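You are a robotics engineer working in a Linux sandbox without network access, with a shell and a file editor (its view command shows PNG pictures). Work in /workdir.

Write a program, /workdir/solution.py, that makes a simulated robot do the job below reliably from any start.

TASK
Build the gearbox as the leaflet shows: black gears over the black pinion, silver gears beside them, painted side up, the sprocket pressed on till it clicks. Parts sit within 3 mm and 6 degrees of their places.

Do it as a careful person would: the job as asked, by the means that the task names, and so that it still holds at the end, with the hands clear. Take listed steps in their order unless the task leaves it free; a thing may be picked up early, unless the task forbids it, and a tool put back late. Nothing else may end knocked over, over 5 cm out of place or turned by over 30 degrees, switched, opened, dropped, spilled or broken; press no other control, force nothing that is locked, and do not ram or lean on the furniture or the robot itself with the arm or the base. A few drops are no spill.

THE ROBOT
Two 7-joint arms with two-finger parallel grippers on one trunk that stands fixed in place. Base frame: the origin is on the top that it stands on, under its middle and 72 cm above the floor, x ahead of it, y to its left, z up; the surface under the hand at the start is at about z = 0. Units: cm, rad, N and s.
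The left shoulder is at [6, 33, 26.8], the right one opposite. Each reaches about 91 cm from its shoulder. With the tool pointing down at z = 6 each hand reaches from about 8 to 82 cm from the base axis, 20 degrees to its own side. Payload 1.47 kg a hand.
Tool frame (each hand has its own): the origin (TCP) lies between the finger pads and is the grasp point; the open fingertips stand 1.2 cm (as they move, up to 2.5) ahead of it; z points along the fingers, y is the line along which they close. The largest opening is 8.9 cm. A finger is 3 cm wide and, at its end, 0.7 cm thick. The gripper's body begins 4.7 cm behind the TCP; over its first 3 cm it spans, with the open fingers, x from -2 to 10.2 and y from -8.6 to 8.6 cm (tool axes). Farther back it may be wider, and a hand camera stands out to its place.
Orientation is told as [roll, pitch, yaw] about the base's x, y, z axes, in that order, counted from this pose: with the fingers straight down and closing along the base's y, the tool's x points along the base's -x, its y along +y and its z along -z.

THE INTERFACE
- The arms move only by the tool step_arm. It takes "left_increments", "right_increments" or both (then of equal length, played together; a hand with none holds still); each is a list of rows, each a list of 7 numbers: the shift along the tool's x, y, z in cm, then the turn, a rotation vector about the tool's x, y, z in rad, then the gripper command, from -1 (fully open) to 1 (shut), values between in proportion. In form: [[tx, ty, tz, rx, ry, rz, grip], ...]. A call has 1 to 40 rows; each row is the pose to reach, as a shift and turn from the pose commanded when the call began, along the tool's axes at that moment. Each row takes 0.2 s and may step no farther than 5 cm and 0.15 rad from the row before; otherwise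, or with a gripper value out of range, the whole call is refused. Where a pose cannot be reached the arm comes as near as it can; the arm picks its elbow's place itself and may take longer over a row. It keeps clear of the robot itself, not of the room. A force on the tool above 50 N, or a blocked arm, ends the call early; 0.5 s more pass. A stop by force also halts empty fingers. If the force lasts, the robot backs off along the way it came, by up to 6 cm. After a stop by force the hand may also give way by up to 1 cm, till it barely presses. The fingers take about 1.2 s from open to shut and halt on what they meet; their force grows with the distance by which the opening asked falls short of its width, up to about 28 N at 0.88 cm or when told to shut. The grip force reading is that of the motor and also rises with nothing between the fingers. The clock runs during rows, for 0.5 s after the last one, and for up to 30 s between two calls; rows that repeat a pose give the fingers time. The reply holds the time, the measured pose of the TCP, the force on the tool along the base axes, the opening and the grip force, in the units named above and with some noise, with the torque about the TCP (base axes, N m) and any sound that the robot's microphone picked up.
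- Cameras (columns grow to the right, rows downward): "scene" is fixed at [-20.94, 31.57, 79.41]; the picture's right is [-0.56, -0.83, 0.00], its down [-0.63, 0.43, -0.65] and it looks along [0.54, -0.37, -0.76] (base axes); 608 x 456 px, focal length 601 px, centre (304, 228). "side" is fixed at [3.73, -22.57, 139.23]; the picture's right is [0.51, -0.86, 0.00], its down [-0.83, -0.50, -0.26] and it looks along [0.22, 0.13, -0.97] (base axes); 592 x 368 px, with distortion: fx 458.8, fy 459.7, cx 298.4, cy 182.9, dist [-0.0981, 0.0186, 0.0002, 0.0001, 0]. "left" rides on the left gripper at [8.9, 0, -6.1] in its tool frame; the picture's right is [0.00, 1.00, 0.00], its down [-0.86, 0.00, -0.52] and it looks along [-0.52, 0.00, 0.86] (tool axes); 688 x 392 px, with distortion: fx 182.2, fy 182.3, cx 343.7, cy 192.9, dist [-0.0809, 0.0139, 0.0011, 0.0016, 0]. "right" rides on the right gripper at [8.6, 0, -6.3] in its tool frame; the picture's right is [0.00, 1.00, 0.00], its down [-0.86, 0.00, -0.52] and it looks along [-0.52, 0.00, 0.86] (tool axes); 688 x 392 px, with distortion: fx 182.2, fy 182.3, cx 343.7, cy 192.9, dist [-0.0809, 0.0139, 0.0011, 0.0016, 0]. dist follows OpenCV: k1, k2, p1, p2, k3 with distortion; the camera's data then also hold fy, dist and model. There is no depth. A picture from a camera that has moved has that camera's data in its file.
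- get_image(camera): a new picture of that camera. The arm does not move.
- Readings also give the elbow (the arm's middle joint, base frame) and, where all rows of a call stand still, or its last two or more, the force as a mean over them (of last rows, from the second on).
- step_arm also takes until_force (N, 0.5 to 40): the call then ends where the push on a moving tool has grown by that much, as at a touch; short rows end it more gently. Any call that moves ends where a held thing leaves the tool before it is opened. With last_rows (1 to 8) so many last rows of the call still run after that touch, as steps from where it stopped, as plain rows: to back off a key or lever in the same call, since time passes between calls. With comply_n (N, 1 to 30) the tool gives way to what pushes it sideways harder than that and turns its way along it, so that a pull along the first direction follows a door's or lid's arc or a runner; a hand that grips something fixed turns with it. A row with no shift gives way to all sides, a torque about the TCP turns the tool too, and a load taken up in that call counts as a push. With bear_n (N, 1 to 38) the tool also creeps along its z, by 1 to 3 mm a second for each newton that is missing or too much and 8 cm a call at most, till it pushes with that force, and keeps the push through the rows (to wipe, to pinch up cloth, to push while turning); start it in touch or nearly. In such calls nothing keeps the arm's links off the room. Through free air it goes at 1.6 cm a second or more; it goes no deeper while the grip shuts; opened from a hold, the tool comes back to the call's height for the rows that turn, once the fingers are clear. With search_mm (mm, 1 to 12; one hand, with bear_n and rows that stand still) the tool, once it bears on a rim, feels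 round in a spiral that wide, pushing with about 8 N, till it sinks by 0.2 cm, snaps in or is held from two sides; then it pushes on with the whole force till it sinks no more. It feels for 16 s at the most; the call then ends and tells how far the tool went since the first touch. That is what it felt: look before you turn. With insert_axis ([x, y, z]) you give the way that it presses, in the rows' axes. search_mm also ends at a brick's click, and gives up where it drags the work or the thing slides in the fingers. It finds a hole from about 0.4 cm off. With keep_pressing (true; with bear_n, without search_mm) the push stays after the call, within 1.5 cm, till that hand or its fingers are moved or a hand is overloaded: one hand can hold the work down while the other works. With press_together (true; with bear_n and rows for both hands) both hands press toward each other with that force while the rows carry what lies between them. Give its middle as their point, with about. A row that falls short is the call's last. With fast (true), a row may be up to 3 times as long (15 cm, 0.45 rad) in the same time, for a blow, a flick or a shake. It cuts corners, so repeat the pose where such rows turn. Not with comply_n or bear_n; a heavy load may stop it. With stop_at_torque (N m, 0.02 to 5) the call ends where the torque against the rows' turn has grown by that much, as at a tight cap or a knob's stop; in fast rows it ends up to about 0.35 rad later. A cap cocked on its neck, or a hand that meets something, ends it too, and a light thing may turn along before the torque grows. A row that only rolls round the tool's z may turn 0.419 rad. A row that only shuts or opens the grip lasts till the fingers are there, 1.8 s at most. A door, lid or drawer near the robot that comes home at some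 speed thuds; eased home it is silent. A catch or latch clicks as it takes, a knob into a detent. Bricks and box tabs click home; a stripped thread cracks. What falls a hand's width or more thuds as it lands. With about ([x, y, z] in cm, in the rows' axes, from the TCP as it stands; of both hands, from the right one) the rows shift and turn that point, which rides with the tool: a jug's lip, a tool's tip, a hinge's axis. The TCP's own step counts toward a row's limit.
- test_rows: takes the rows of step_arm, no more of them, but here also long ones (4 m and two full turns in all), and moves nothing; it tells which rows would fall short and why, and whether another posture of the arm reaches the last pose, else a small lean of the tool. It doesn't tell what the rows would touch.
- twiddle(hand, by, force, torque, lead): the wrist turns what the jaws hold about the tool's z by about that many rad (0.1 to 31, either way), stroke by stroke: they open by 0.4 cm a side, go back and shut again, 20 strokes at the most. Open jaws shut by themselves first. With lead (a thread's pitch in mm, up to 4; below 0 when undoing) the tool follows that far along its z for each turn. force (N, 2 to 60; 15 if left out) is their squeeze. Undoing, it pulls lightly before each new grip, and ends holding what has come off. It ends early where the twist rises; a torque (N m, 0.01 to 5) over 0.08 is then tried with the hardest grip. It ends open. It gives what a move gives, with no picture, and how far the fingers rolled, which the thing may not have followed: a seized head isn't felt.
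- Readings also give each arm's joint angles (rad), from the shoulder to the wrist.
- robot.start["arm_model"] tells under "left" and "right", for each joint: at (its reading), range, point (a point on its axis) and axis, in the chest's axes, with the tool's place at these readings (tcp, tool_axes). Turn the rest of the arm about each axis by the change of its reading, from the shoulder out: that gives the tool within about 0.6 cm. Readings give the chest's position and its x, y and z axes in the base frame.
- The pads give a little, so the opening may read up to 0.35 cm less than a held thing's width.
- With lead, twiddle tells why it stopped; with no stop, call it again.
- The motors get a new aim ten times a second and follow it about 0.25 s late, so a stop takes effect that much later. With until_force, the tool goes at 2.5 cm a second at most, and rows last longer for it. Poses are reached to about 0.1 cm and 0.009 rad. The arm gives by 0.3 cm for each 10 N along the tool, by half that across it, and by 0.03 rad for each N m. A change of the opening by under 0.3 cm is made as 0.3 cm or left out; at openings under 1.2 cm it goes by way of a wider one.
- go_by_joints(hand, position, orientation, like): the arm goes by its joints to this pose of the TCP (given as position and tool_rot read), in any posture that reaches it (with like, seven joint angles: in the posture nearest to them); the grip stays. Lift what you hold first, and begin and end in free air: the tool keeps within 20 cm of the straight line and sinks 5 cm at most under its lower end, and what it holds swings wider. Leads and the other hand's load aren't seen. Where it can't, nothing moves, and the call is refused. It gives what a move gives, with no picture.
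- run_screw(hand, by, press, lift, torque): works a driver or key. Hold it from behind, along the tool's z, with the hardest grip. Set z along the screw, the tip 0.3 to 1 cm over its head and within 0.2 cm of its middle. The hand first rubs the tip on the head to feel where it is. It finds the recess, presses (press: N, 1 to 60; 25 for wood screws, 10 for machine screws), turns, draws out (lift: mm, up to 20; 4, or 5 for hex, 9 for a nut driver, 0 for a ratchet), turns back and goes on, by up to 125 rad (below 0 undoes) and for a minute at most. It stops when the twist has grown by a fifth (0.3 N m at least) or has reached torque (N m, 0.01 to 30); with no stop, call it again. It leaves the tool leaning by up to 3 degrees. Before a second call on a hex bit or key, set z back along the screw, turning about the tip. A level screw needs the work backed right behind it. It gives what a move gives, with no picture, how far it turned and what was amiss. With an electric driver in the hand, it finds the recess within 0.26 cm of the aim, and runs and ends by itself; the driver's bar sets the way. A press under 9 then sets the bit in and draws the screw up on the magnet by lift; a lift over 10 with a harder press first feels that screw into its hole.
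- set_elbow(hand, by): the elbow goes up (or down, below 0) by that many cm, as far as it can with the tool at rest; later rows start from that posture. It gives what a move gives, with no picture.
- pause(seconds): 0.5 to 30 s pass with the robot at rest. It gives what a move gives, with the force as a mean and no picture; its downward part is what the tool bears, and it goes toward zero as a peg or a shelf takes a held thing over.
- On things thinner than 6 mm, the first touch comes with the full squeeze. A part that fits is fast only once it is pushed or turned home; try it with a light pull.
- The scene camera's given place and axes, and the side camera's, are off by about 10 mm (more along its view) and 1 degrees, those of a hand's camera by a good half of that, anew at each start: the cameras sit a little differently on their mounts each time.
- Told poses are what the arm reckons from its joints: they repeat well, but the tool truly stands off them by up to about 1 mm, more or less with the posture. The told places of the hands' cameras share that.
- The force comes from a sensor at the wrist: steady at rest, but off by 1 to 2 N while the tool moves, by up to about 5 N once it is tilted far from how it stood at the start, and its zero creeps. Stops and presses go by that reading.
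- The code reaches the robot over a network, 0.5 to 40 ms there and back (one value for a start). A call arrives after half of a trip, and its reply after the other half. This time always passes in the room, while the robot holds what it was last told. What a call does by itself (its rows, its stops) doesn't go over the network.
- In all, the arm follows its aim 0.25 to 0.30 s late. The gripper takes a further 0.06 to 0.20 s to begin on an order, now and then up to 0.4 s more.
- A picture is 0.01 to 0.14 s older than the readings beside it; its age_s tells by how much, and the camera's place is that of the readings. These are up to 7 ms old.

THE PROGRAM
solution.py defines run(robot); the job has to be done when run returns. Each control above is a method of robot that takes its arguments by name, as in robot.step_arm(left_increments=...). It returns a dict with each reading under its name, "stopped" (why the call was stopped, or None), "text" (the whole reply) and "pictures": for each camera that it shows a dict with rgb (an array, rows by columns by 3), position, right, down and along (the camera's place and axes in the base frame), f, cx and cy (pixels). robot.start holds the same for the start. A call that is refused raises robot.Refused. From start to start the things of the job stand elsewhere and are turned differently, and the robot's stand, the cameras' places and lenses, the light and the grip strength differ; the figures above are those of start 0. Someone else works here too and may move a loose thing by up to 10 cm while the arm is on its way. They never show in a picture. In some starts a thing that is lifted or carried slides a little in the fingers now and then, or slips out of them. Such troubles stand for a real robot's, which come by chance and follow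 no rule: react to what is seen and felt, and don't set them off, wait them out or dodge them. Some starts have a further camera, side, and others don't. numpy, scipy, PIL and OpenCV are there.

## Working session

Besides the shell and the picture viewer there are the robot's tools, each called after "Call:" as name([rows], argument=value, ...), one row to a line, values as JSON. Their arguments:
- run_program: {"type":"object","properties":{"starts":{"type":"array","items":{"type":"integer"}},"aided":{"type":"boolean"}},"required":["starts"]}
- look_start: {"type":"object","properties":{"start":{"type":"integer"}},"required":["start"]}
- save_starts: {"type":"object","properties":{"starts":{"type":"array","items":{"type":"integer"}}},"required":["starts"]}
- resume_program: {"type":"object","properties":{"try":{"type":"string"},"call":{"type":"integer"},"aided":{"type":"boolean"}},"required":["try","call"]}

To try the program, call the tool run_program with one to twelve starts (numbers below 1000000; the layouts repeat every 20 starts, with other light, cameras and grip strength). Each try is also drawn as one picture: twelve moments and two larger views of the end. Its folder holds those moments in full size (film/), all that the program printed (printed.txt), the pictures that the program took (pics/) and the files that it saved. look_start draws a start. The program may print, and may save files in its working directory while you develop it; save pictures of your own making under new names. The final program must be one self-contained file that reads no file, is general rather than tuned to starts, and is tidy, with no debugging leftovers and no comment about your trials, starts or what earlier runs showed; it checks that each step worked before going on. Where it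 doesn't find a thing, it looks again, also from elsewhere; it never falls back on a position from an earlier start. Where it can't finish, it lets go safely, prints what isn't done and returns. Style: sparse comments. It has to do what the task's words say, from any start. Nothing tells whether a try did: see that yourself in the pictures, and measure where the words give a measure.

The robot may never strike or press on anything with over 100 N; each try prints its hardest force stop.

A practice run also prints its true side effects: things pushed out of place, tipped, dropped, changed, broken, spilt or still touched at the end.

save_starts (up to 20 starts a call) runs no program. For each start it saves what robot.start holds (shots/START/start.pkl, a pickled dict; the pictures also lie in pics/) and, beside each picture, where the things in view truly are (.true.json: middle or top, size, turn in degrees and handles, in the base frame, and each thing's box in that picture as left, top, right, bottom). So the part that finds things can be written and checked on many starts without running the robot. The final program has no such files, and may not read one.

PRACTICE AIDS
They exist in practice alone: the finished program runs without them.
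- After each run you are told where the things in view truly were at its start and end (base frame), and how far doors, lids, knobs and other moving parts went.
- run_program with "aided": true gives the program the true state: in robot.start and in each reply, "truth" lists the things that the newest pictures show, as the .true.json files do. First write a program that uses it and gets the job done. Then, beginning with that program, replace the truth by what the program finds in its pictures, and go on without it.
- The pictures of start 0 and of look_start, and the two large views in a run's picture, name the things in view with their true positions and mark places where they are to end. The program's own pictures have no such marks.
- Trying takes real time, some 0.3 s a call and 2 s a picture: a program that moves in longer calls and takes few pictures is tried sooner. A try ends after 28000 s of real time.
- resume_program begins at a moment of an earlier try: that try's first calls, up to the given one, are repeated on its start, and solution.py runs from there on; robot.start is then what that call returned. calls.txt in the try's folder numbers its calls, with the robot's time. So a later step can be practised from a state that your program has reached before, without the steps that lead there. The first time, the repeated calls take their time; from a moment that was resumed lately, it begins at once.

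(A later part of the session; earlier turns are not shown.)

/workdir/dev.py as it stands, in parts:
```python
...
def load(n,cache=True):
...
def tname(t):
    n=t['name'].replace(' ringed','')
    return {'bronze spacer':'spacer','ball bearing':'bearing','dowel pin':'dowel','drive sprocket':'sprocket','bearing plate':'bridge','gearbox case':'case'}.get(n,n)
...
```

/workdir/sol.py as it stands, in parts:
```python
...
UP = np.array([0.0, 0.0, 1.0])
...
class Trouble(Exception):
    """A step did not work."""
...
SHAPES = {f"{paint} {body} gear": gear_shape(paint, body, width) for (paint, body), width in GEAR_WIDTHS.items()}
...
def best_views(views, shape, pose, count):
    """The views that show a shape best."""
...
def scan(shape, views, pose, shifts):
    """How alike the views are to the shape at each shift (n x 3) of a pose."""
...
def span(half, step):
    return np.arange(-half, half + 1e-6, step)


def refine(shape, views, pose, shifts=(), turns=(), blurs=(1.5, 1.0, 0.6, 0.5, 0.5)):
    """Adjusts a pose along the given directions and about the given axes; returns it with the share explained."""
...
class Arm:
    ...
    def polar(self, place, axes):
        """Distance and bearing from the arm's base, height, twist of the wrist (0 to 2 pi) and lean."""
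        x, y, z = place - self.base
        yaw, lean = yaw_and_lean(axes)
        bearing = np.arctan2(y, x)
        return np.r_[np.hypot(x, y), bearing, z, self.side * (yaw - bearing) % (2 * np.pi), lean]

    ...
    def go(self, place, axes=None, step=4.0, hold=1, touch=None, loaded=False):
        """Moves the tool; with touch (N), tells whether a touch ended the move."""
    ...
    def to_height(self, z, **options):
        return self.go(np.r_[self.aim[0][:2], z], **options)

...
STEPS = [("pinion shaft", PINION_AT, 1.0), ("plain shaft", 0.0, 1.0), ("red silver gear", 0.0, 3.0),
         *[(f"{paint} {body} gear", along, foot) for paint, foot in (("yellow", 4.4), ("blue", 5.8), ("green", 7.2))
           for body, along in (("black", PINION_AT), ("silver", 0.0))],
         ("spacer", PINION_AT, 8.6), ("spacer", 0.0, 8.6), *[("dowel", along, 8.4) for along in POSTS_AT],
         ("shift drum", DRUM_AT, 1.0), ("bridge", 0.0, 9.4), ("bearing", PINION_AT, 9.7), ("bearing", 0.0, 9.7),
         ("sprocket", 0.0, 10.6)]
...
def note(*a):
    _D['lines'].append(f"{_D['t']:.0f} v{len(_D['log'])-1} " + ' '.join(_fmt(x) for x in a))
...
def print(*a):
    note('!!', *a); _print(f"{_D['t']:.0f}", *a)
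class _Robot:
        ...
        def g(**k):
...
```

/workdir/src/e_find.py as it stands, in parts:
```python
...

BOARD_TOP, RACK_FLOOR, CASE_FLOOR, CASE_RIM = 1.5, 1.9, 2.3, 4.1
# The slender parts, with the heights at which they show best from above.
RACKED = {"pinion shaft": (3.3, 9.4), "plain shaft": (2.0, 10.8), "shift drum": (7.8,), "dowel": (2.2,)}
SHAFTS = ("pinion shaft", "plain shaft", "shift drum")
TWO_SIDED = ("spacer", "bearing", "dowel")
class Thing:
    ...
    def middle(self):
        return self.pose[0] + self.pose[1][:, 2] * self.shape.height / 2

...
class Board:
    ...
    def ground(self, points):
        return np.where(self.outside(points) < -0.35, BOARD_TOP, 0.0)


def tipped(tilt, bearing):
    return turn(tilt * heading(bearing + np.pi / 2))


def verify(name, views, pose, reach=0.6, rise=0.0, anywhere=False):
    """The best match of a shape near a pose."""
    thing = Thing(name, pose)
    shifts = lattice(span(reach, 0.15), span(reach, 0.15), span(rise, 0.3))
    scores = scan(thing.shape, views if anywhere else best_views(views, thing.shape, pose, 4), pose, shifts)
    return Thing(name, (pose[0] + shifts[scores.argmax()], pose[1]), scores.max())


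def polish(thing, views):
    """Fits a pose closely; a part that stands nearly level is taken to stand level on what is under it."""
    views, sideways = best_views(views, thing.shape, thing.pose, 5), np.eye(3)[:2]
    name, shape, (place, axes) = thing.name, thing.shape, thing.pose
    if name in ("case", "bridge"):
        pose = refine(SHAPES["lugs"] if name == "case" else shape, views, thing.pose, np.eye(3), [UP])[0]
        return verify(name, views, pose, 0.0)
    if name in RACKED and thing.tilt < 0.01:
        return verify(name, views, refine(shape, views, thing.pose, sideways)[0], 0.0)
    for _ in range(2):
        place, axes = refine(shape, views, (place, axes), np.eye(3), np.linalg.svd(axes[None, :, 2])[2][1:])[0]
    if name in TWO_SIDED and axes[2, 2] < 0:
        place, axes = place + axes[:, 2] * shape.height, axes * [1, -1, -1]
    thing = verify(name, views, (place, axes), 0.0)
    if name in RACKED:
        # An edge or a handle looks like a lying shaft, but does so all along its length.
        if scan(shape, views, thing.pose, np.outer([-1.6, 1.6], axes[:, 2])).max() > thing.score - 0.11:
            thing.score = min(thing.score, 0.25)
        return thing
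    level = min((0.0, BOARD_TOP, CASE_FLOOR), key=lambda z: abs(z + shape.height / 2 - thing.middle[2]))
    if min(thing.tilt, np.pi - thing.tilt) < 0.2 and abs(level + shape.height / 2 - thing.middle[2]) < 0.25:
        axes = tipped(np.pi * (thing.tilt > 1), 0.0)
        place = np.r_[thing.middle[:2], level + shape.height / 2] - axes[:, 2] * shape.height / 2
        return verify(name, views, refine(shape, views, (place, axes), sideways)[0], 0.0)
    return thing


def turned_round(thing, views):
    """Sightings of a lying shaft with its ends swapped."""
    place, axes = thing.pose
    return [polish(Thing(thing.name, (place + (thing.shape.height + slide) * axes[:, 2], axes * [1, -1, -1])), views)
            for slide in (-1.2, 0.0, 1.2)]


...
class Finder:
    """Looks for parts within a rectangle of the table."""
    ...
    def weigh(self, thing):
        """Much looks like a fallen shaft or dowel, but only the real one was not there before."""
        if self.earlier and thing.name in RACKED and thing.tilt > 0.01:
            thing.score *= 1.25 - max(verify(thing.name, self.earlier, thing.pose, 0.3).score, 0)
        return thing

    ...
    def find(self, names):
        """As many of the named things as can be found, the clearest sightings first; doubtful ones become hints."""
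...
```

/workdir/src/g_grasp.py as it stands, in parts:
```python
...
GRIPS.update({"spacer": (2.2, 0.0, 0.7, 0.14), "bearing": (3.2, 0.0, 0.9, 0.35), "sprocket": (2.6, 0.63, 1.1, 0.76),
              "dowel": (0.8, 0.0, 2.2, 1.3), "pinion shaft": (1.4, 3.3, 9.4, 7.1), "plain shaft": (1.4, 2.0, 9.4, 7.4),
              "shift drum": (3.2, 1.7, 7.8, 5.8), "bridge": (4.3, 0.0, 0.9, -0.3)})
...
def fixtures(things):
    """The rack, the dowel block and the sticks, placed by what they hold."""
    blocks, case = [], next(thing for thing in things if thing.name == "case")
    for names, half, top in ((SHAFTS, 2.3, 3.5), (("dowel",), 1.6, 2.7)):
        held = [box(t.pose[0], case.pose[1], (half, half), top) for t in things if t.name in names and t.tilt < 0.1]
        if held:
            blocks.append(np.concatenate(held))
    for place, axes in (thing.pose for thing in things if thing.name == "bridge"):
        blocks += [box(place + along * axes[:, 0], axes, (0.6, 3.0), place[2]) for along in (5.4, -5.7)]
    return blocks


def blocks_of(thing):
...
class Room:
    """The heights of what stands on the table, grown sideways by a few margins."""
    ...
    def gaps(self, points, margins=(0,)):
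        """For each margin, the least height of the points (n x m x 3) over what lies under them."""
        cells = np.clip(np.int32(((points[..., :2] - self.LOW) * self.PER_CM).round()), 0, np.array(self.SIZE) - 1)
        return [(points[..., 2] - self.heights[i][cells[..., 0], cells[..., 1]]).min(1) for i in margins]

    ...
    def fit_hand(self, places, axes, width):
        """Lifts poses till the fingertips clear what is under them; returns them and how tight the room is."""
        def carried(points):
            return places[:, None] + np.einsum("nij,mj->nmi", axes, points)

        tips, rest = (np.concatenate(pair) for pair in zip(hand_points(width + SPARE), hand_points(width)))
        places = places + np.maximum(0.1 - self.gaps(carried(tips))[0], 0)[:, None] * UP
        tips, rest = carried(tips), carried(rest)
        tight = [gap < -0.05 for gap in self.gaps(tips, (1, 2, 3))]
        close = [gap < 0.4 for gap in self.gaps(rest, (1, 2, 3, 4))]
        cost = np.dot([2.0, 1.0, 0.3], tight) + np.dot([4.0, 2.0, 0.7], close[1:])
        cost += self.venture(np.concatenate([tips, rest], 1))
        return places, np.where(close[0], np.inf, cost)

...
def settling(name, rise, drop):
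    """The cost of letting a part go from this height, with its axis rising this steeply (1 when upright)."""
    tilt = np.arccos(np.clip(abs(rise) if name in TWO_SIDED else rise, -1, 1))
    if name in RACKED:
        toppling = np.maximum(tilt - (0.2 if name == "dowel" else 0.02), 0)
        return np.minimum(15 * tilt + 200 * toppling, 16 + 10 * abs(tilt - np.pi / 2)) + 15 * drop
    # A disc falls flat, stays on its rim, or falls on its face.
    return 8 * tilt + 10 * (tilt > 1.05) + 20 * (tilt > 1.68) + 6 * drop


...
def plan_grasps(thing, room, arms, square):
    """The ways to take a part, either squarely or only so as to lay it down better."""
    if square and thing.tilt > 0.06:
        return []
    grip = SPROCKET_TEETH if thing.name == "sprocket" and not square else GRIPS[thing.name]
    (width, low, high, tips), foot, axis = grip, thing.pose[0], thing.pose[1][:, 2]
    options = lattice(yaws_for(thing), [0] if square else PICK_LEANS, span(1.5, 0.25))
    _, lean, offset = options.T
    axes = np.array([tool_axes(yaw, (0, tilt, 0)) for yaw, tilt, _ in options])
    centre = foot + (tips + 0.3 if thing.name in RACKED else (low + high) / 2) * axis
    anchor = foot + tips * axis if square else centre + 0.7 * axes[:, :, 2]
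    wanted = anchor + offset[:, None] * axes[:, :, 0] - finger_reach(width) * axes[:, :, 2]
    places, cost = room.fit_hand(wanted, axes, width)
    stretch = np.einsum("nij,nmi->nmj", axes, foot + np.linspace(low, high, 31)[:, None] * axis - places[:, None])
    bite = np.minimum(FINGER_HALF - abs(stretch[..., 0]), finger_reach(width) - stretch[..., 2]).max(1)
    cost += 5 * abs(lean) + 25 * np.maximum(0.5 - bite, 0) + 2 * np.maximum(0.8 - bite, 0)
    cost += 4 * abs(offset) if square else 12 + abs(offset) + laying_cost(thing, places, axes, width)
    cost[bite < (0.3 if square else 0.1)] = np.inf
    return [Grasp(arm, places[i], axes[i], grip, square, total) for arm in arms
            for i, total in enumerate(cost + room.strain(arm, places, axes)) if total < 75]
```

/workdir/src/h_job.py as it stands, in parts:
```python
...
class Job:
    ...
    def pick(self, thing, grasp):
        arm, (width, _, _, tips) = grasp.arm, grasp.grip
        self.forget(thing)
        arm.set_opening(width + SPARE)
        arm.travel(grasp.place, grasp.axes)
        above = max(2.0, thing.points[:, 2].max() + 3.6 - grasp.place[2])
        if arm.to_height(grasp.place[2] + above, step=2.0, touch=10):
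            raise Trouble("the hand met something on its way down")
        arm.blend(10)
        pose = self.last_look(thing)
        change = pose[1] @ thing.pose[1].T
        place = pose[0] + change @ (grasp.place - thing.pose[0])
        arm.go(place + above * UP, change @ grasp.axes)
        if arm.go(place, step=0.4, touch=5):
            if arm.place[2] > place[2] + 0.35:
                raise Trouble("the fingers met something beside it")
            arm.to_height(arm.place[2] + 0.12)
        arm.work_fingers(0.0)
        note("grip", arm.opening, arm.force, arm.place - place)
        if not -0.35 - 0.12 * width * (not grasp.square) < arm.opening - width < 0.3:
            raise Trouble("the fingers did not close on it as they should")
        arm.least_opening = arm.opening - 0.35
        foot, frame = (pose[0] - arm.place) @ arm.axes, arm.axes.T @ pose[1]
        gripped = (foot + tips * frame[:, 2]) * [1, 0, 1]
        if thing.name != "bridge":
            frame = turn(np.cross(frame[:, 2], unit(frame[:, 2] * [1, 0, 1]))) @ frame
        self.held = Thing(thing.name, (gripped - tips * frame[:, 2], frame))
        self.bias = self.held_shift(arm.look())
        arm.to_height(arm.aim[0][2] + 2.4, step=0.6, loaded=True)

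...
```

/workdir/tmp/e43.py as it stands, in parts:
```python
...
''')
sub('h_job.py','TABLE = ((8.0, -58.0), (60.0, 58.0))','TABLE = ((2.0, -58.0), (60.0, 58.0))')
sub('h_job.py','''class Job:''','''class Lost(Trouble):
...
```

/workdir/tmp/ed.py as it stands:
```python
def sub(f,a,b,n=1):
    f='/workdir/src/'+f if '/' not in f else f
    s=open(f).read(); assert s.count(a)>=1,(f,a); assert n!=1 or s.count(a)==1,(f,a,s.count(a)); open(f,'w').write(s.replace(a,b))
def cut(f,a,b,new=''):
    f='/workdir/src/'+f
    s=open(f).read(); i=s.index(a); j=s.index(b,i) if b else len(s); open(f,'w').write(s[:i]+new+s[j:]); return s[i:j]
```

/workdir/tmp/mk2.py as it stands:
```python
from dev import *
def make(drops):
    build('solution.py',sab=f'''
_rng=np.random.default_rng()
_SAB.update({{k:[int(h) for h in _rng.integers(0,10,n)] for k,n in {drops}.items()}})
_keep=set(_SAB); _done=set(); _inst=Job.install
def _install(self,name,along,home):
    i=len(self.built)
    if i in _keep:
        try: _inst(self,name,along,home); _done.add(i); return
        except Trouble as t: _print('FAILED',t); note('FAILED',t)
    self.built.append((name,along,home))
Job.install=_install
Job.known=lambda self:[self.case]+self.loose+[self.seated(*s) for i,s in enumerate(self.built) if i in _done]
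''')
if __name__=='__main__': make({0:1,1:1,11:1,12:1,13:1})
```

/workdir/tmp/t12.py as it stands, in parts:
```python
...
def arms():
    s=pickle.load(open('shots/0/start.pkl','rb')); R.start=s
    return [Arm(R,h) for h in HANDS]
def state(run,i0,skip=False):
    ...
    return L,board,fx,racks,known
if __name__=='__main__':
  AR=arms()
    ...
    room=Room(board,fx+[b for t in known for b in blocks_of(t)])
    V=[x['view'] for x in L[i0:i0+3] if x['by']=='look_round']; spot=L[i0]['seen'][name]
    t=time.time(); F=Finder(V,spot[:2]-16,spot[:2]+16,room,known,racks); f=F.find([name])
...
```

```bash
cd /workdir; cp -r src src_ctx6; cat > tmp/e1.py <<'E'
from ed import *
cut('src/e_find.py','def polish(thing, views):','def turned_round','''def loose_fit(thing, views):
    """Fits a part's place and tilt."""
    name, shape, (place, axes) = thing.name, thing.shape, thing.pose
    for _ in range(2):
        place, axes = refine(shape, views, (place, axes), np.eye(3), np.linalg.svd(axes[None, :, 2])[2][1:])[0]
    if name in TWO_SIDED and axes[2, 2] < 0:
        place, axes = place + axes[:, 2] * shape.height, axes * [1, -1, -1]
    return verify(name, views, (place, axes), 0.0)


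def level_off(thing, views):
    """A disc or a dowel that nearly lies level is taken to lie level on what is under it."""
    shape, axis, rolls = thing.shape, thing.pose[1][:, 2], thing.name == "dowel"
    tilt, half = (np.pi / 2, shape.radius) if rolls else (np.pi * (thing.tilt > 1), shape.height / 2)
    level = min((0.0, BOARD_TOP, CASE_FLOOR) + (BLOCK_TOP,) * rolls, key=lambda z: abs(z + half - thing.middle[2]))
    if abs(thing.tilt - tilt) > (0.3 if rolls else 0.2) or abs(level + half - thing.middle[2]) > 0.25:
        return thing
    axes = tipped(tilt, np.arctan2(axis[1], axis[0]))
    place = np.r_[thing.middle[:2], level + half] - axes[:, 2] * shape.height / 2
    return verify(thing.name, views, refine(shape, views, (place, axes), np.eye(3)[:2], [UP] * rolls)[0], 0.0)


def polish(thing, views):
    """Fits a pose closely."""
    name, shape = thing.name, thing.shape
    views = best_views(views, shape, thing.pose, 5)
    if name in ("case", "bridge"):
        pose = refine(SHAPES["lugs"] if name == "case" else shape, views, thing.pose, np.eye(3), [UP])[0]
        return verify(name, views, pose, 0.0)
    if name in RACKED and thing.tilt < 0.01:
        upright = verify(name, views, refine(shape, views, thing.pose, np.eye(3)[:2])[0], 0.0)
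        leaning = loose_fit(upright, views) if name == "dowel" else upright
        return leaning if leaning.tilt > 0.2 and leaning.score > upright.score + 0.04 else upright
    thing = loose_fit(thing, views)
    if name not in SHAFTS:
        thing = level_off(thing, views)
    if name in RACKED:
        # An edge or a handle looks like a lying shaft, but does so all along its length.
        if scan(shape, views, thing.pose, np.outer([-1.6, 1.6], thing.pose[1][:, 2])).max() > thing.score - 0.11:
            thing.score = min(thing.score, 0.25)
    return thing


''')
sub('src/e_find.py','BOARD_TOP, RACK_FLOOR, CASE_FLOOR, CASE_RIM = 1.5, 1.9, 2.3, 4.1','BOARD_TOP, RACK_FLOOR, CASE_FLOOR, BLOCK_TOP, CASE_RIM = 1.5, 1.9, 2.3, 2.7, 4.1')
sub('src/e_find.py','thing.name in RACKED and thing.tilt > 0.01:\n            thing.score','thing.name in RACKED and thing.tilt > 0.8:\n            thing.score')
sub('src/g_grasp.py','1.6, 2.7))','1.6, BLOCK_TOP))')
E
cat tmp/ed.py; PYTHONPATH=tmp:$PYTHONPATH ./py tmp/e1.py; cat > tmp/d3.py <<'E'
from t12 import *
import glob
AR=arms()
def cases(run):
    L=views(run); i=22; out=[]
    while i<len(L):
        if L[i]['by']=='look_round' and L[i]['step'] in (11,12) and 'dowel' in L[i]['seen']:
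            j=i
            while j<len(L) and j<i+3 and L[j]['by']=='look_round': j+=1
            out.append((i,j)); i=j
        else: i+=1
    return L,out
if __name__=='__main__':
  for run in sys.argv[1:]:
    L,C=cases(run); last=None; board=None
    for i,j in C:
        T=[(t_['centre'],t_.get('tilt')) for t_ in L[i]['truth'] if tname(t_)=='dowel' and t_['centre'][2]<10]
        if T==last: continue
        last=T
        if board is None: _,board,fx,racks,_=state(run,i,1)
        e=L[i]; case=Thing('case',e['case'])
        known=[case]+[Thing(*x) for x in e['loose']]+[Thing(n,(case.pose[0]+case.pose[1]@[a,0,f],case.pose[1])) for k,(n,a,f) in enumerate(STEPS[:e['step']]) if k in (0,1,11)]
        room=Room(board,fx+[b for t in known for b in blocks_of(t)])
        V=[x['view'] for x in L[i:j]]; spot=e['seen']['dowel']
        t=time.time(); F=Finder(V,spot[:2]-16,spot[:2]+16,room,known,racks,[x['view'] for x in L[:22]]); f=F.find(['dowel'])
        print(run,i,len(V),round(time.time()-t),'s truth',T)
        for th in f+F.hints[:2]:
            print('   ','found' if th in f else 'hint',th.middle,round(np.degrees(th.tilt)),round(th.score,2),flush=True)
        pickle.dump((f,room),open(f'tmp/dz_{run}_{i}.pkl','wb'))
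E
export PYTHONPATH=tmp:$PYTHONPATH; ./py -c "import dev"; (./py tmp/d3.py 032_start{82,86,90,60,81,83} > tmp/o1.txt 2>&1 &  sleep 3; ./py tmp/d3.py 032_start{85,88,92,95,96,97} > tmp/o2.txt 2>&1; wait); cat tmp/o1.txt tmp/o2.txt
```

```text
def sub(f,a,b,n=1):
    f='/workdir/src/'+f if '/' not in f else f
    s=open(f).read(); assert s.count(a)>=1,(f,a); assert n!=1 or s.count(a)==1,(f,a,s.count(a)); open(f,'w').write(s.replace(a,b))
def cut(f,a,b,new=''):
    f='/workdir/src/'+f
    s=open(f).read(); i=s.index(a); j=s.index(b,i) if b else len(s); open(f,'w').write(s[:i]+new+s[j:]); return s[i:j]
032_start82 44 3 0 s truth [([24.3, -18.1, 3.3], 34), ([24.0, -22.0, 3.0], 0)]
    found [ 24.62 -18.33   3.  ] 0 0.69
032_start82 50 3 18 s truth [([30.8, 4.6, 2.7], 90), ([24.0, -22.0, 3.0], 0)]
    hint [26.67  8.6   2.6 ] 0 0.46
    hint [25.22 -6.91  3.47] 74 0.44
032_start86 44 3 16 s truth [([24.7, -27.8, 3.1], 90), ([24.0, -32.0, 3.0], 0)]
    found [ 24.73 -27.9    3.06] 90 0.85
032_start86 52 3 15 s truth [([41.0, 4.0, 2.6], 0)]
    found [41.06  3.95  2.36] 2 1.1
032_start86 57 3 17 s truth [([41.1, 4.0, 2.6], 0)]
    found [41.12  4.29  2.39] 20 1.01
032_start86 62 3 17 s truth [([41.0, 5.1, 1.9], 90)]
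    found [41.01  5.07  1.82] 83 1.06
032_start86 66 3 17 s truth [([41.8, 13.1, 1.9], 90)]
    found [41.83 12.98  2.  ] 85 1.05
032_start86 93 3 10 s truth [([41.5, 13.2, 1.9], 90)]
    found [41.57 13.24  1.97] 79 1.1
032_start86 97 3 12 s truth [([41.6, 13.2, 1.9], 90)]
    found [41.69 13.15  1.91] 78 1.1
032_start86 101 3 12 s truth [([41.9, 13.0, 1.9], 90)]
    found [41.9  13.01  1.97] 79 1.1
032_start86 106 3 11 s truth [([44.5, 15.2, 1.9], 90)]
    found [44.5  15.14  1.69] 87 0.98
032_start86 111 3 11 s truth [([43.0, 12.4, 1.9], 90)]
    found [43.04 12.36  2.  ] 78 0.98
032_start86 138 3 12 s truth [([43.1, 12.2, 1.9], 90)]
    found [43.17 12.22  1.99] 77 0.99
032_start90 44 3 19 s truth [([23.0, -20.9, 1.9], 90), ([24.0, -32.0, 3.0], 0)]
    found [ 23.02 -20.95   1.81] 87 0.84
032_start90 50 3 18 s truth [([23.0, -20.9, 1.9], 90)]
    found [ 23.12 -20.98   2.09] 82 0.75
032_start60 44 3 18 s truth [([24.4, -23.4, 3.1], 89), ([24.0, -27.0, 3.0], 0)]
    found [ 24.32 -23.48   3.04] 84 0.81
032_start60 52 3 17 s truth [([27.8, 22.6, 1.9], 90)]
    found [27.75 22.59  1.93] 80 1.06
032_start60 57 3 17 s truth [([27.7, 22.7, 1.9], 90)]
    found [27.7  22.71  1.93] 81 1.09
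032_start60 61 3 17 s truth [([27.6, 22.5, 1.9], 90)]
    found [27.63 22.5   1.96] 82 1.09
032_start60 65 3 16 s truth [([31.1, 16.9, 1.9], 90)]
    found [31.17 16.9   1.93] 85 1.07
032_start60 117 3 13 s truth [([41.1, 16.0, 1.9], 90)]
    found [41.01 15.98  1.97] 81 1.07
032_start60 122 3 13 s truth [([40.5, 20.6, 1.9], 90)]
    found [40.37 20.65  1.99] 83 1.07
032_start60 126 3 12 s truth [([40.6, 20.5, 1.9], 90)]
    found [40.58 20.49  1.92] 81 1.09
032_start60 131 3 12 s truth [([36.9, 22.2, 1.9], 90)]
    found [36.89 22.08  1.9 ] 87 1.02
032_start81 44 3 0 s truth [([24.0, -17.8, 3.0], 0), ([24.0, -22.0, 3.0], 0)]
    found [ 23.96 -17.85   3.  ] 0 0.9
032_start81 52 3 0 s truth [([24.0, -17.8, 3.0], 0)]
    found [ 24.   -17.87   3.  ] 0 0.89
032_start83 44 3 0 s truth [([23.9, -17.8, 3.0], 0), ([24.0, -22.0, 3.0], 0)]
    found [ 23.9  -17.77   3.  ] 0 0.9
032_start83 52 3 18 s truth [([24.4, -22.4, 3.3], 45)]
    found [ 24.46 -22.35   3.29] 37 0.77
032_start83 57 3 17 s truth [([38.8, 27.9, 2.6], 0)]
    found [38.78 27.78  2.33] 11 1.05
032_start83 62 3 18 s truth [([38.9, 28.0, 2.6], 0)]
    found [38.85 28.19  2.37] 5 1.07
032_start83 67 3 18 s truth [([39.3, 27.8, 2.6], 0)]
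    found [39.25 27.78  2.42] 2 1.1
032_start85 44 3 0 s truth [([24.0, -22.8, 3.0], 0), ([24.0, -27.0, 3.0], 0)]
    found [ 23.93 -22.85   3.  ] 0 0.86
032_start85 52 3 0 s truth [([24.0, -27.0, 3.0], 0)]
    found [ 24.   -27.02   3.  ] 0 0.84
032_start88 44 3 18 s truth [([19.1, -13.5, 3.1], 89), ([19.0, -17.0, 3.0], 0)]
    found [ 19.1  -13.62   3.07] 81 0.87
032_start88 52 3 16 s truth [([37.0, 17.9, 1.9], 90)]
    found [36.96 17.79  1.8 ] 87 1.03
032_start88 56 3 15 s truth [([37.1, 18.2, 1.9], 90)]
    found [36.96 18.23  1.92] 78 0.99
032_start88 61 3 16 s truth [([24.2, 34.8, 1.9], 90)]
    found [24.29 34.68  2.01] 83 0.95
032_start88 65 3 16 s truth [([24.2, 34.9, 1.9], 90)]
    found [24.24 34.81  1.95] 82 0.98
032_start88 92 3 10 s truth [([24.3, 35.3, 1.9], 90)]
    found [24.34 35.25  1.87] 83 0.96
032_start88 96 3 10 s truth [([24.1, 35.4, 1.9], 90)]
    found [24.14 35.32  1.84] 82 0.96
032_start88 100 3 10 s truth [([23.7, 35.5, 1.9], 90)]
    found [23.73 35.42  1.94] 81 0.98
032_start88 152 3 12 s truth [([38.8, 19.9, 2.6], 0)]
    found [38.65 19.82  2.6 ] 0 0.8
032_start92 44 3 0 s truth [([24.0, -27.8, 3.0], 0), ([24.0, -32.0, 3.0], 0)]
    found [ 24.05 -27.83   3.  ] 0 0.85
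032_start92 52 3 0 s truth [([24.0, -32.0, 3.0], 0)]
    found [ 24.05 -32.05   3.  ] 0 0.82
032_start95 49 3 17 s truth [([23.7, -28.2, 3.1], 90), ([24.0, -32.0, 3.0], 0)]
    found [ 23.72 -28.27   3.1 ] 89 0.76
032_start95 56 3 18 s truth [([23.5, -28.2, 3.1], 90)]
    found [ 23.58 -28.25   3.01] 89 0.76
032_start95 61 3 17 s truth [([31.1, 15.9, 2.6], 0)]
    found [31.   15.9   2.33] 4 1.01
032_start95 66 3 17 s truth [([31.1, 16.1, 2.6], 0)]
    found [31.04 16.16  2.41] 4 1.05
032_start95 71 3 16 s truth [([29.0, 17.8, 2.6], 0)]
    found [29.05 17.79  2.6 ] 0 0.88
032_start95 76 3 16 s truth [([29.0, 17.9, 2.6], 0)]
    found [28.97 17.89  2.35] 2 1.08
032_start96 39 3 0 s truth [([24.0, -17.8, 3.0], 0), ([24.0, -22.0, 3.0], 0)]
    found [ 23.96 -17.82   3.  ] 0 0.9
032_start96 47 3 19 s truth [([24.8, -17.9, 3.1], 90)]
    found [ 24.8  -17.96   2.93] 89 0.8
032_start96 52 3 16 s truth [([47.0, 27.7, 2.6], 0)]
    found [46.95 27.73  2.51] 1 1.1
032_start97 44 3 0 s truth [([24.0, -17.8, 3.0], 0), ([24.0, -22.0, 3.0], 0)]
    found [ 24.17 -17.78   3.  ] 0 0.9
032_start97 52 3 18 s truth [([25.1, -22.5, 3.1], 90)]
    found [ 25.18 -22.52   3.06] 86 0.79
032_start97 57 3 17 s truth [([47.2, 27.7, 2.6], 0)]
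    found [47.26 27.89  2.6 ] 0 0.88Traceback (most recent call last):
  File "/workdir/tmp/e1.py", line 2, in <module>
    cut('src/e_find.py','def polish(thing, views):','def turned_round','''def loose_fit(thing, views):
    ~~~^^^^^^^^^^^^^^^^^^^^^^^^^^^^^^^^^^^^^^^^^^^^^^^^^^^^^^^^^^^^^^^^^^^^^^^^^^^^^^^^^^^^^^^^^^^^^^^
        """Fits a part's place and tilt."""
        ^^^^^^^^^^^^^^^^^^^^^^^^^^^^^^^^^^^
    ...<40 lines>...
    
    
    ''')
    ^^^^
  File "/workdir/tmp/ed.py", line 6, in cut
    s=open(f).read(); i=s.index(a); j=s.index(b,i) if b else len(s); open(f,'w').write(s[:i]+new+s[j:]); return s[i:j]
      ~~~~^^^
FileNotFoundError: [Errno 2] No such file or directory: '/workdir/src/src/e_find.py'
```

```bash
cd /workdir; export PYTHONPATH=tmp:$PYTHONPATH; sed -i "s#'src/#'#g" tmp/e1.py; cat >> tmp/e1.py <<'E'
cut('e_find.py','def level_off','def polish','''def level_off(thing, views):
    """A disc or a dowel that nearly stands or lies level is taken to rest so on what is under it."""
    shape, axis, dowel = thing.shape, thing.pose[1][:, 2], thing.name == "dowel"
    if dowel and thing.tilt > 0.8:
        tilt, half, turns, levels = np.pi / 2, shape.radius, [UP], (CASE_FLOOR, BLOCK_TOP)
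    else:
        tilt, half, turns, levels = np.pi * (thing.tilt > 1), shape.height / 2, [], () if dowel else (CASE_FLOOR,)
    z = min((level + half for level in (0.0, BOARD_TOP, *levels)), key=lambda z: abs(z - thing.middle[2]))
    if abs(thing.tilt - tilt) > (0.4 if dowel else 0.2) or abs(z - thing.middle[2]) > (0.35 if dowel else 0.25):
        return thing
    axes = tipped(tilt, np.arctan2(axis[1], axis[0]))
    place = np.r_[thing.middle[:2], z] - axes[:, 2] * shape.height / 2
    return verify(thing.name, views, refine(shape, views, (place, axes), np.eye(3)[:2], turns)[0], 0.0)


''')
E
./py tmp/e1.py;  ./py -c "import dev"; (./py tmp/d3.py 032_start{82,86,90,81,83,85} > tmp/o1.txt 2>&1 &  sleep 3; ./py tmp/d3.py 032_start{88,92,95,96,97} > tmp/o2.txt 2>&1; wait); cat tmp/o1.txt tmp/o2.txt | sed 's/032_start//' | paste -sd' ' | sed 's/ \([0-9][0-9] [0-9]* 3 \)/\n\1/g' | sed 's/  */ /g'
```

```text
82 44 3 0 s truth [([24.3, -18.1, 3.3], 34), ([24.0, -22.0, 3.0], 0)] found [ 24.28 -18.02 3.23] 28 0.92
82 50 3 20 s truth [([30.8, 4.6, 2.7], 90), ([24.0, -22.0, 3.0], 0)] hint [26.67 8.6 2.6 ] 0 0.46 hint [25.22 -6.91 3.47] 74 0.44
86 44 3 0 s truth [([24.7, -27.8, 3.1], 90), ([24.0, -32.0, 3.0], 0)] found [ 24.63 -27.9 3.06] 77 0.82
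86 52 3 19 s truth [([41.0, 4.0, 2.6], 0)] found [41.06 3.94 2.6 ] 0 0.88
86 57 3 18 s truth [([41.1, 4.0, 2.6], 0)] found [41.13 3.92 2.6 ] 0 0.92
86 62 3 18 s truth [([41.0, 5.1, 1.9], 90)] found [41.02 5.06 1.9 ] 90 1.05
86 66 3 19 s truth [([41.8, 13.1, 1.9], 90)] found [41.82 13.02 1.9 ] 90 1.06
86 93 3 13 s truth [([41.5, 13.2, 1.9], 90)] found [41.54 13.17 1.9 ] 90 1.09
86 97 3 13 s truth [([41.6, 13.2, 1.9], 90)] found [41.68 13.1 1.9 ] 90 1.09
86 101 3 13 s truth [([41.9, 13.0, 1.9], 90)] found [41.89 12.95 1.9 ] 90 1.09
86 106 3 11 s truth [([44.5, 15.2, 1.9], 90)] found [44.51 15.12 1.9 ] 90 0.97
86 111 3 11 s truth [([43.0, 12.4, 1.9], 90)] found [43.03 12.3 1.9 ] 90 0.96
86 138 3 11 s truth [([43.1, 12.2, 1.9], 90)] found [43.15 12.14 1.9 ] 90 0.97
90 44 3 18 s truth [([23.0, -20.9, 1.9], 90), ([24.0, -32.0, 3.0], 0)] found [ 23.06 -20.96 1.9 ] 90 0.84
90 50 3 17 s truth [([23.0, -20.9, 1.9], 90)] found [ 23.12 -20.99 1.9 ] 90 0.74
81 44 3 0 s truth [([24.0, -17.8, 3.0], 0), ([24.0, -22.0, 3.0], 0)] found [ 23.96 -17.85 3. ] 0 0.9
81 52 3 0 s truth [([24.0, -17.8, 3.0], 0)] found [ 24. -17.87 3. ] 0 0.89
83 44 3 0 s truth [([23.9, -17.8, 3.0], 0), ([24.0, -22.0, 3.0], 0)] found [ 23.9 -17.77 3. ] 0 0.9
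83 52 3 0 s truth [([24.4, -22.4, 3.3], 45)] found [ 24.45 -22.34 3.25] 37 0.81
83 57 3 17 s truth [([38.8, 27.9, 2.6], 0)] found [38.79 27.96 2.6 ] 0 0.89
83 62 3 16 s truth [([38.9, 28.0, 2.6], 0)] found [38.9 28.09 2.6 ] 0 0.88
83 67 3 17 s truth [([39.3, 27.8, 2.6], 0)] found [39.25 27.82 2.6 ] 0 0.88
85 44 3 0 s truth [([24.0, -22.8, 3.0], 0), ([24.0, -27.0, 3.0], 0)] found [ 23.93 -22.85 3. ] 0 0.86
85 52 3 0 s truth [([24.0, -27.0, 3.0], 0)] found [ 24. -27.02 3. ] 0 0.84
88 44 3 20 s truth [([19.1, -13.5, 3.1], 89), ([19.0, -17.0, 3.0], 0)] found [ 19.1 -13.58 3.1 ] 90 0.85
88 52 3 20 s truth [([37.0, 17.9, 1.9], 90)] found [36.97 17.79 1.9 ] 90 1.03
88 56 3 19 s truth [([37.1, 18.2, 1.9], 90)] found [36.95 18.17 1.9 ] 90 0.98
88 61 3 16 s truth [([24.2, 34.8, 1.9], 90)] found [24.23 34.7 1.9 ] 90 0.95
88 65 3 16 s truth [([24.2, 34.9, 1.9], 90)] found [24.22 34.83 1.9 ] 90 0.97
88 92 3 12 s truth [([24.3, 35.3, 1.9], 90)] found [24.34 35.28 1.9 ] 90 0.96
88 96 3 12 s truth [([24.1, 35.4, 1.9], 90)] found [24.15 35.36 1.9 ] 90 0.96
88 100 3 12 s truth [([23.7, 35.5, 1.9], 90)] found [23.7 35.44 1.9 ] 90 0.98
88 152 3 13 s truth [([38.8, 19.9, 2.6], 0)] found [38.65 19.82 2.6 ] 0 0.8
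92 44 3 0 s truth [([24.0, -27.8, 3.0], 0), ([24.0, -32.0, 3.0], 0)] found [ 24.05 -27.83 3. ] 0 0.85
92 52 3 0 s truth [([24.0, -32.0, 3.0], 0)] found [ 24.05 -32.05 3. ] 0 0.82
95 49 3 18 s truth [([23.7, -28.2, 3.1], 90), ([24.0, -32.0, 3.0], 0)] found [ 23.72 -28.27 3.1 ] 90 0.77
95 56 3 18 s truth [([23.5, -28.2, 3.1], 90)] found [ 23.61 -28.24 3.1 ] 90 0.75
95 61 3 17 s truth [([31.1, 15.9, 2.6], 0)] found [31.05 15.89 2.6 ] 0 0.82
95 66 3 15 s truth [([31.1, 16.1, 2.6], 0)] found [31.07 16.11 2.6 ] 0 0.86
95 71 3 16 s truth [([29.0, 17.8, 2.6], 0)] found [29.05 17.79 2.6 ] 0 0.88
95 76 3 16 s truth [([29.0, 17.9, 2.6], 0)] found [29. 17.87 2.6 ] 0 0.89
96 39 3 0 s truth [([24.0, -17.8, 3.0], 0), ([24.0, -22.0, 3.0], 0)] found [ 23.96 -17.82 3. ] 0 0.9
96 47 3 19 s truth [([24.8, -17.9, 3.1], 90)] found [ 24.8 -17.98 3.1 ] 90 0.79
96 52 3 17 s truth [([47.0, 27.7, 2.6], 0)] found [46.96 27.72 2.6 ] 0 0.88
97 44 3 0 s truth [([24.0, -17.8, 3.0], 0), ([24.0, -22.0, 3.0], 0)] found [ 24.17 -17.78 3. ] 0 0.9
97 52 3 19 s truth [([25.1, -22.5, 3.1], 90)] found [ 25.15 -22.51 3.1 ] 90 0.78
97 57 3 17 s truth [([47.2, 27.7, 2.6], 0)] found [47.26 27.89 2.6 ] 0 0.88
```

```bash
cd /workdir; export PYTHONPATH=tmp:$PYTHONPATH; cat > tmp/e2.py <<'E'
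from ed import *
sub('e_find.py','leaning = loose_fit(upright, views) if','leaning = level_off(loose_fit(upright, views), views) if')
sub('g_grasp.py','"dowel": (0.8, 0.0, 2.2, 1.3)','"dowel": (0.8, 0.45, 1.75, 1.3)')
sub('g_grasp.py','(tips + 0.3 if thing.name in RACKED else','(tips + 0.3 if thing.name in SHAFTS else')
sub('g_grasp.py','tilt - (0.2 if name == "dowel" else 0.02)','tilt - (0.1 if name == "dowel" else 0.02)')
sub('g_grasp.py','''close = [gap < 0.4 for gap in self.gaps(rest, (1, 2, 3, 4))]
        cost = np.dot([2.0, 1.0, 0.3], tight) + np.dot([4.0, 2.0, 0.7], close[1:])''','''close = [gap < 0.4 for gap in self.gaps(rest, range(5))]
        cost = np.dot([2.0, 1.0, 0.3], tight) + np.dot([25.0, 4.0, 2.0, 0.7], close[1:])''')
sub('h_job.py','''        if arm.go(place, step=0.4, touch=5):
            if arm.place[2] > place[2] + 0.35:
                raise Trouble("the fingers met something beside it")
            arm.to_height(arm.place[2] + 0.12)
''','''        # A lying dowel is so thin that the fingertips have to go right down to the ground.
        sink = 0.5 if thing.name == "dowel" and thing.tilt > 1.4 else 0.0
        if arm.go(place - sink * UP, step=0.4 - 0.4 * sink, touch=5):
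            if arm.place[2] > place[2] + 0.35:
                raise Trouble("the fingers met something beside it")
            note("touched", arm.place - place, arm.force)
            arm.to_height(arm.place[2] + (0.05 if sink else 0.12))
''')
E
./py tmp/e2.py; cat > tmp/d4.py <<'E'
from t12 import *
AR=arms()
for f in sorted(glob.glob('tmp/dz_*.pkl')):
    F,room=pickle.load(open(f,'rb'))
    if not F or F[0].tilt<0.1: continue
    th=F[0]; g=sorted(plan_grasps(th,room,AR,False),key=lambda g:g.cost)
    s=''
    if g:
        a=g[0]; foot=(th.middle-a.place)@a.axes
        s=f"{a.arm.hand} cost {a.cost:.1f} lean {np.degrees(a.arm.polar(a.place,a.axes)[5]):.0f} mid in hand {foot}"
    print(f[16:-4],th.middle,round(np.degrees(th.tilt)),len(g),s)
E
./py tmp/d4.py
```

```text
60_117 [41.01 15.98  1.97] 81 350 left cost 30.8 lean -18 mid in hand [-0.21  0.    2.67]
60_122 [40.37 20.65  1.99] 83 249 left cost 32.1 lean 0 mid in hand [0.   0.   2.11]
60_126 [40.58 20.49  1.92] 81 220 left cost 33.5 lean 0 mid in hand [0.   0.   2.18]
60_131 [36.89 22.08  1.9 ] 87 286 right cost 29.0 lean 52 mid in hand [-0.95 -0.    2.72]
60_44 [ 24.32 -23.48   3.04] 84 245 right cost 36.6 lean 58 mid in hand [-0.99  0.    2.86]
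60_52 [27.75 22.59  1.93] 80 320 left cost 31.9 lean -18 mid in hand [0.03 0.   2.63]
60_57 [27.7  22.71  1.93] 81 298 right cost 33.7 lean 0 mid in hand [0.   0.   2.17]
60_61 [27.63 22.5   1.96] 82 329 left cost 32.1 lean -18 mid in hand [0.02 0.   2.6 ]
60_65 [31.17 16.9   1.93] 85 368 left cost 32.0 lean 45 mid in hand [-0.75  0.    2.78]
82_44 [ 24.28 -18.02   3.23] 28 455 right cost 16.1 lean 26 mid in hand [-0.38  0.    2.56]
83_52 [ 24.45 -22.34   3.25] 37 296 left cost 16.0 lean -10 mid in hand [0.09 0.   2.27]
86_101 [41.89 12.95  1.9 ] 90 314 left cost 30.8 lean 58 mid in hand [-0.94  0.    2.83]
86_106 [44.51 15.12  1.9 ] 90 354 right cost 33.9 lean 52 mid in hand [-0.85 -0.    2.84]
86_111 [43.03 12.3   1.9 ] 90 327 left cost 31.2 lean 58 mid in hand [-0.94  0.    2.83]
86_138 [43.15 12.14  1.9 ] 90 324 left cost 31.0 lean 58 mid in hand [-0.94  0.    2.83]
86_44 [ 24.63 -27.9    3.06] 77 137 left cost 37.2 lean 0 mid in hand [0.5  0.   2.24]
86_62 [41.02  5.06  1.9 ] 90 346 left cost 33.2 lean 52 mid in hand [-0.85  0.    2.84]
86_66 [41.82 13.02  1.9 ] 90 289 left cost 38.1 lean 0 mid in hand [ 1.5 -0.   2.2]
86_93 [41.54 13.17  1.9 ] 90 293 left cost 30.6 lean 58 mid in hand [-0.94 -0.    2.83]
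86_97 [41.68 13.1   1.9 ] 90 297 left cost 30.6 lean 58 mid in hand [-0.94 -0.    2.83]
88_100 [23.7  35.44  1.9 ] 90 134 right cost 31.7 lean 58 mid in hand [-0.94 -0.    2.83]
88_44 [ 19.1  -13.58   3.1 ] 90 126 left cost 35.8 lean 0 mid in hand [0.  0.  2.2]
88_52 [36.97 17.79  1.9 ] 90 316 left cost 30.7 lean 52 mid in hand [-0.85  0.    2.84]
88_56 [36.95 18.17  1.9 ] 90 244 left cost 30.8 lean 52 mid in hand [-0.85  0.    2.84]
88_61 [24.23 34.7   1.9 ] 90 159 right cost 31.5 lean 58 mid in hand [-0.94 -0.    2.83]
88_65 [24.22 34.83  1.9 ] 90 181 right cost 31.7 lean 58 mid in hand [-0.94 -0.    2.83]
88_92 [24.34 35.28  1.9 ] 90 169 left cost 31.9 lean 58 mid in hand [-1.01 -0.    2.72]
88_96 [24.15 35.36  1.9 ] 90 158 left cost 31.8 lean 58 mid in hand [-1.01 -0.    2.72]
90_44 [ 23.06 -20.96   1.9 ] 90 0 
90_50 [ 23.12 -20.99   1.9 ] 90 0 
95_49 [ 23.72 -28.27   3.1 ] 90 155 right cost 38.7 lean -40 mid in hand [ 0.78 -0.    2.71]
95_56 [ 23.61 -28.24   3.1 ] 90 151 right cost 38.4 lean -40 mid in hand [0.78 0.   2.71]
96_47 [ 24.8  -17.98   3.1 ] 90 389 left cost 32.5 lean 58 mid in hand [-0.94 -0.    2.83]
97_52 [ 25.15 -22.51   3.1 ] 90 376 right cost 31.1 lean -32 mid in hand [-0.23 -0.    2.6 ]
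```

```bash
cd /workdir; export PYTHONPATH=tmp:$PYTHONPATH; cat > tmp/e3.py <<'E'
from ed import *
sub('g_grasp.py','PICK_LEANS, span(1.5, 0.25))','PICK_LEANS, span(2.0, 0.25))')
sub('g_grasp.py','16 + 10 * abs(tilt - np.pi / 2)','24 + 10 * abs(tilt - np.pi / 2)')
sub('g_grasp.py','if total < 75]','if total < 95]')
E
./py tmp/e3.py; ./py tmp/d4.py | grep -E "^(90|86_44|86_66|88_44|95)"; cat > tmp/d5.py <<'E'
from t12 import *
AR=arms()
F,room=pickle.load(open('tmp/dz_032_start90_44.pkl','rb')); th=F[0]
print(th.pose[1][:,2])
H=room.heights[0]; c=((th.middle[:2]-room.LOW)*5).astype(int)
for r in range(c[0]+14,c[0]-15,-2): print(' '.join(f'{H[r,k]:3.1f}' for k in range(c[1]+14,c[1]-15,-2)))
for g in sorted(plan_grasps(th,room,AR,False),key=lambda g:g.cost)[:8]: print(g.arm.hand,g.cost,g.place,g.arm.polar(g.place,g.axes),(th.middle-g.place)@g.axes)
E
./py tmp/d5.py
```

```text
86_44 [ 24.63 -27.9    3.06] 77 168 left cost 45.2 lean 0 mid in hand [0.5  0.   2.24]
86_66 [41.82 13.02  1.9 ] 90 353 left cost 43.6 lean -32 mid in hand [ 0.78 -0.    2.63]
88_44 [ 19.1  -13.58   3.1 ] 90 144 left cost 43.8 lean 0 mid in hand [0.  0.  2.2]
90_44 [ 23.06 -20.96   1.9 ] 90 0 
90_50 [ 23.12 -20.99   1.9 ] 90 0 
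95_49 [ 23.72 -28.27   3.1 ] 90 184 right cost 38.7 lean -40 mid in hand [ 0.78 -0.    2.71]
95_56 [ 23.61 -28.24   3.1 ] 90 180 right cost 38.4 lean -40 mid in hand [0.78 0.   2.71]
[-1.   -0.05  0.  ]
2.3 2.3 2.3 2.3 7.0 7.0 7.0 2.3 2.3 2.3 4.1 4.1 4.0 4.0 1.5
2.3 2.3 2.3 2.3 2.3 2.3 2.3 2.3 4.1 4.1 4.1 4.1 4.0 4.0 4.0
2.3 2.3 2.3 2.3 2.3 2.3 4.1 4.1 4.1 4.1 4.1 4.0 4.0 4.0 4.0
2.3 2.3 2.3 2.3 2.3 4.1 4.1 4.1 4.1 1.5 1.5 1.5 4.0 4.0 1.5
2.3 2.3 2.3 4.1 4.1 4.1 4.1 4.1 1.5 1.5 1.5 1.5 1.5 1.5 1.5
2.3 4.1 4.1 4.1 4.1 4.1 1.5 1.5 1.5 1.5 1.5 1.5 1.5 1.5 1.5
4.1 4.1 4.1 4.1 4.1 1.5 1.5 1.5 1.5 1.5 1.5 1.5 1.5 1.5 1.5
4.1 4.1 4.1 1.5 1.5 1.5 1.5 1.5 1.5 1.5 1.5 1.5 1.5 1.5 1.5
4.1 4.0 1.5 1.5 1.5 1.5 1.5 1.5 1.5 1.5 1.5 1.5 1.5 1.5 1.5
4.0 4.0 1.5 1.5 1.5 1.5 1.5 1.5 1.5 1.5 1.5 1.5 1.5 1.5 1.5
4.0 4.0 1.5 1.5 1.5 1.5 1.5 1.5 1.5 1.5 1.5 1.5 1.5 1.5 1.5
4.0 1.5 1.5 1.5 1.5 1.5 1.5 1.5 1.5 1.5 1.5 1.5 1.5 1.5 1.5
1.5 1.5 1.5 1.5 1.5 1.5 1.5 1.5 1.5 1.5 1.5 1.5 1.5 1.5 1.5
0.0 0.0 0.0 0.0 0.0 0.0 0.0 0.0 0.0 0.0 0.0 0.0 0.0 0.0 0.0
0.0 0.0 0.0 0.0 0.0 0.0 0.0 0.0 0.0 0.0 0.0 0.0 0.0 0.0 0.0
```

```bash
cd /workdir; export PYTHONPATH=tmp:$PYTHONPATH; ./py -c "
from mk2 import *
make({11:1,12:1})"; tail -32 solution.py | head -14
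```

```text
        st = todo.pop(0); arm = self.arm
        place, axes = self.tool_for(along, mouth + 1.2); h = max(self.carrying_height(axes), place[2])
        if st == 'flip':
            global settling
            keep = settling; settling = lambda name, rise, drop: keep(name, -rise, drop)
            try:
                name = self.held.name; self.set_down(); self.search(name)
                for _ in range(3):
                    th = next(t for t in self.loose if t.name == name); note('flipping', np.degrees(th.tilt))
                    if th.tilt > 2.9: break
                    g = min((g for g in plan_grasps(th, self.room(th), [arm], False)), key=lambda g: g.cost)
                    self.pick(th, g); self.set_down(); self.search(name)
            finally: settling = keep
            raise Trouble('flipped')
```

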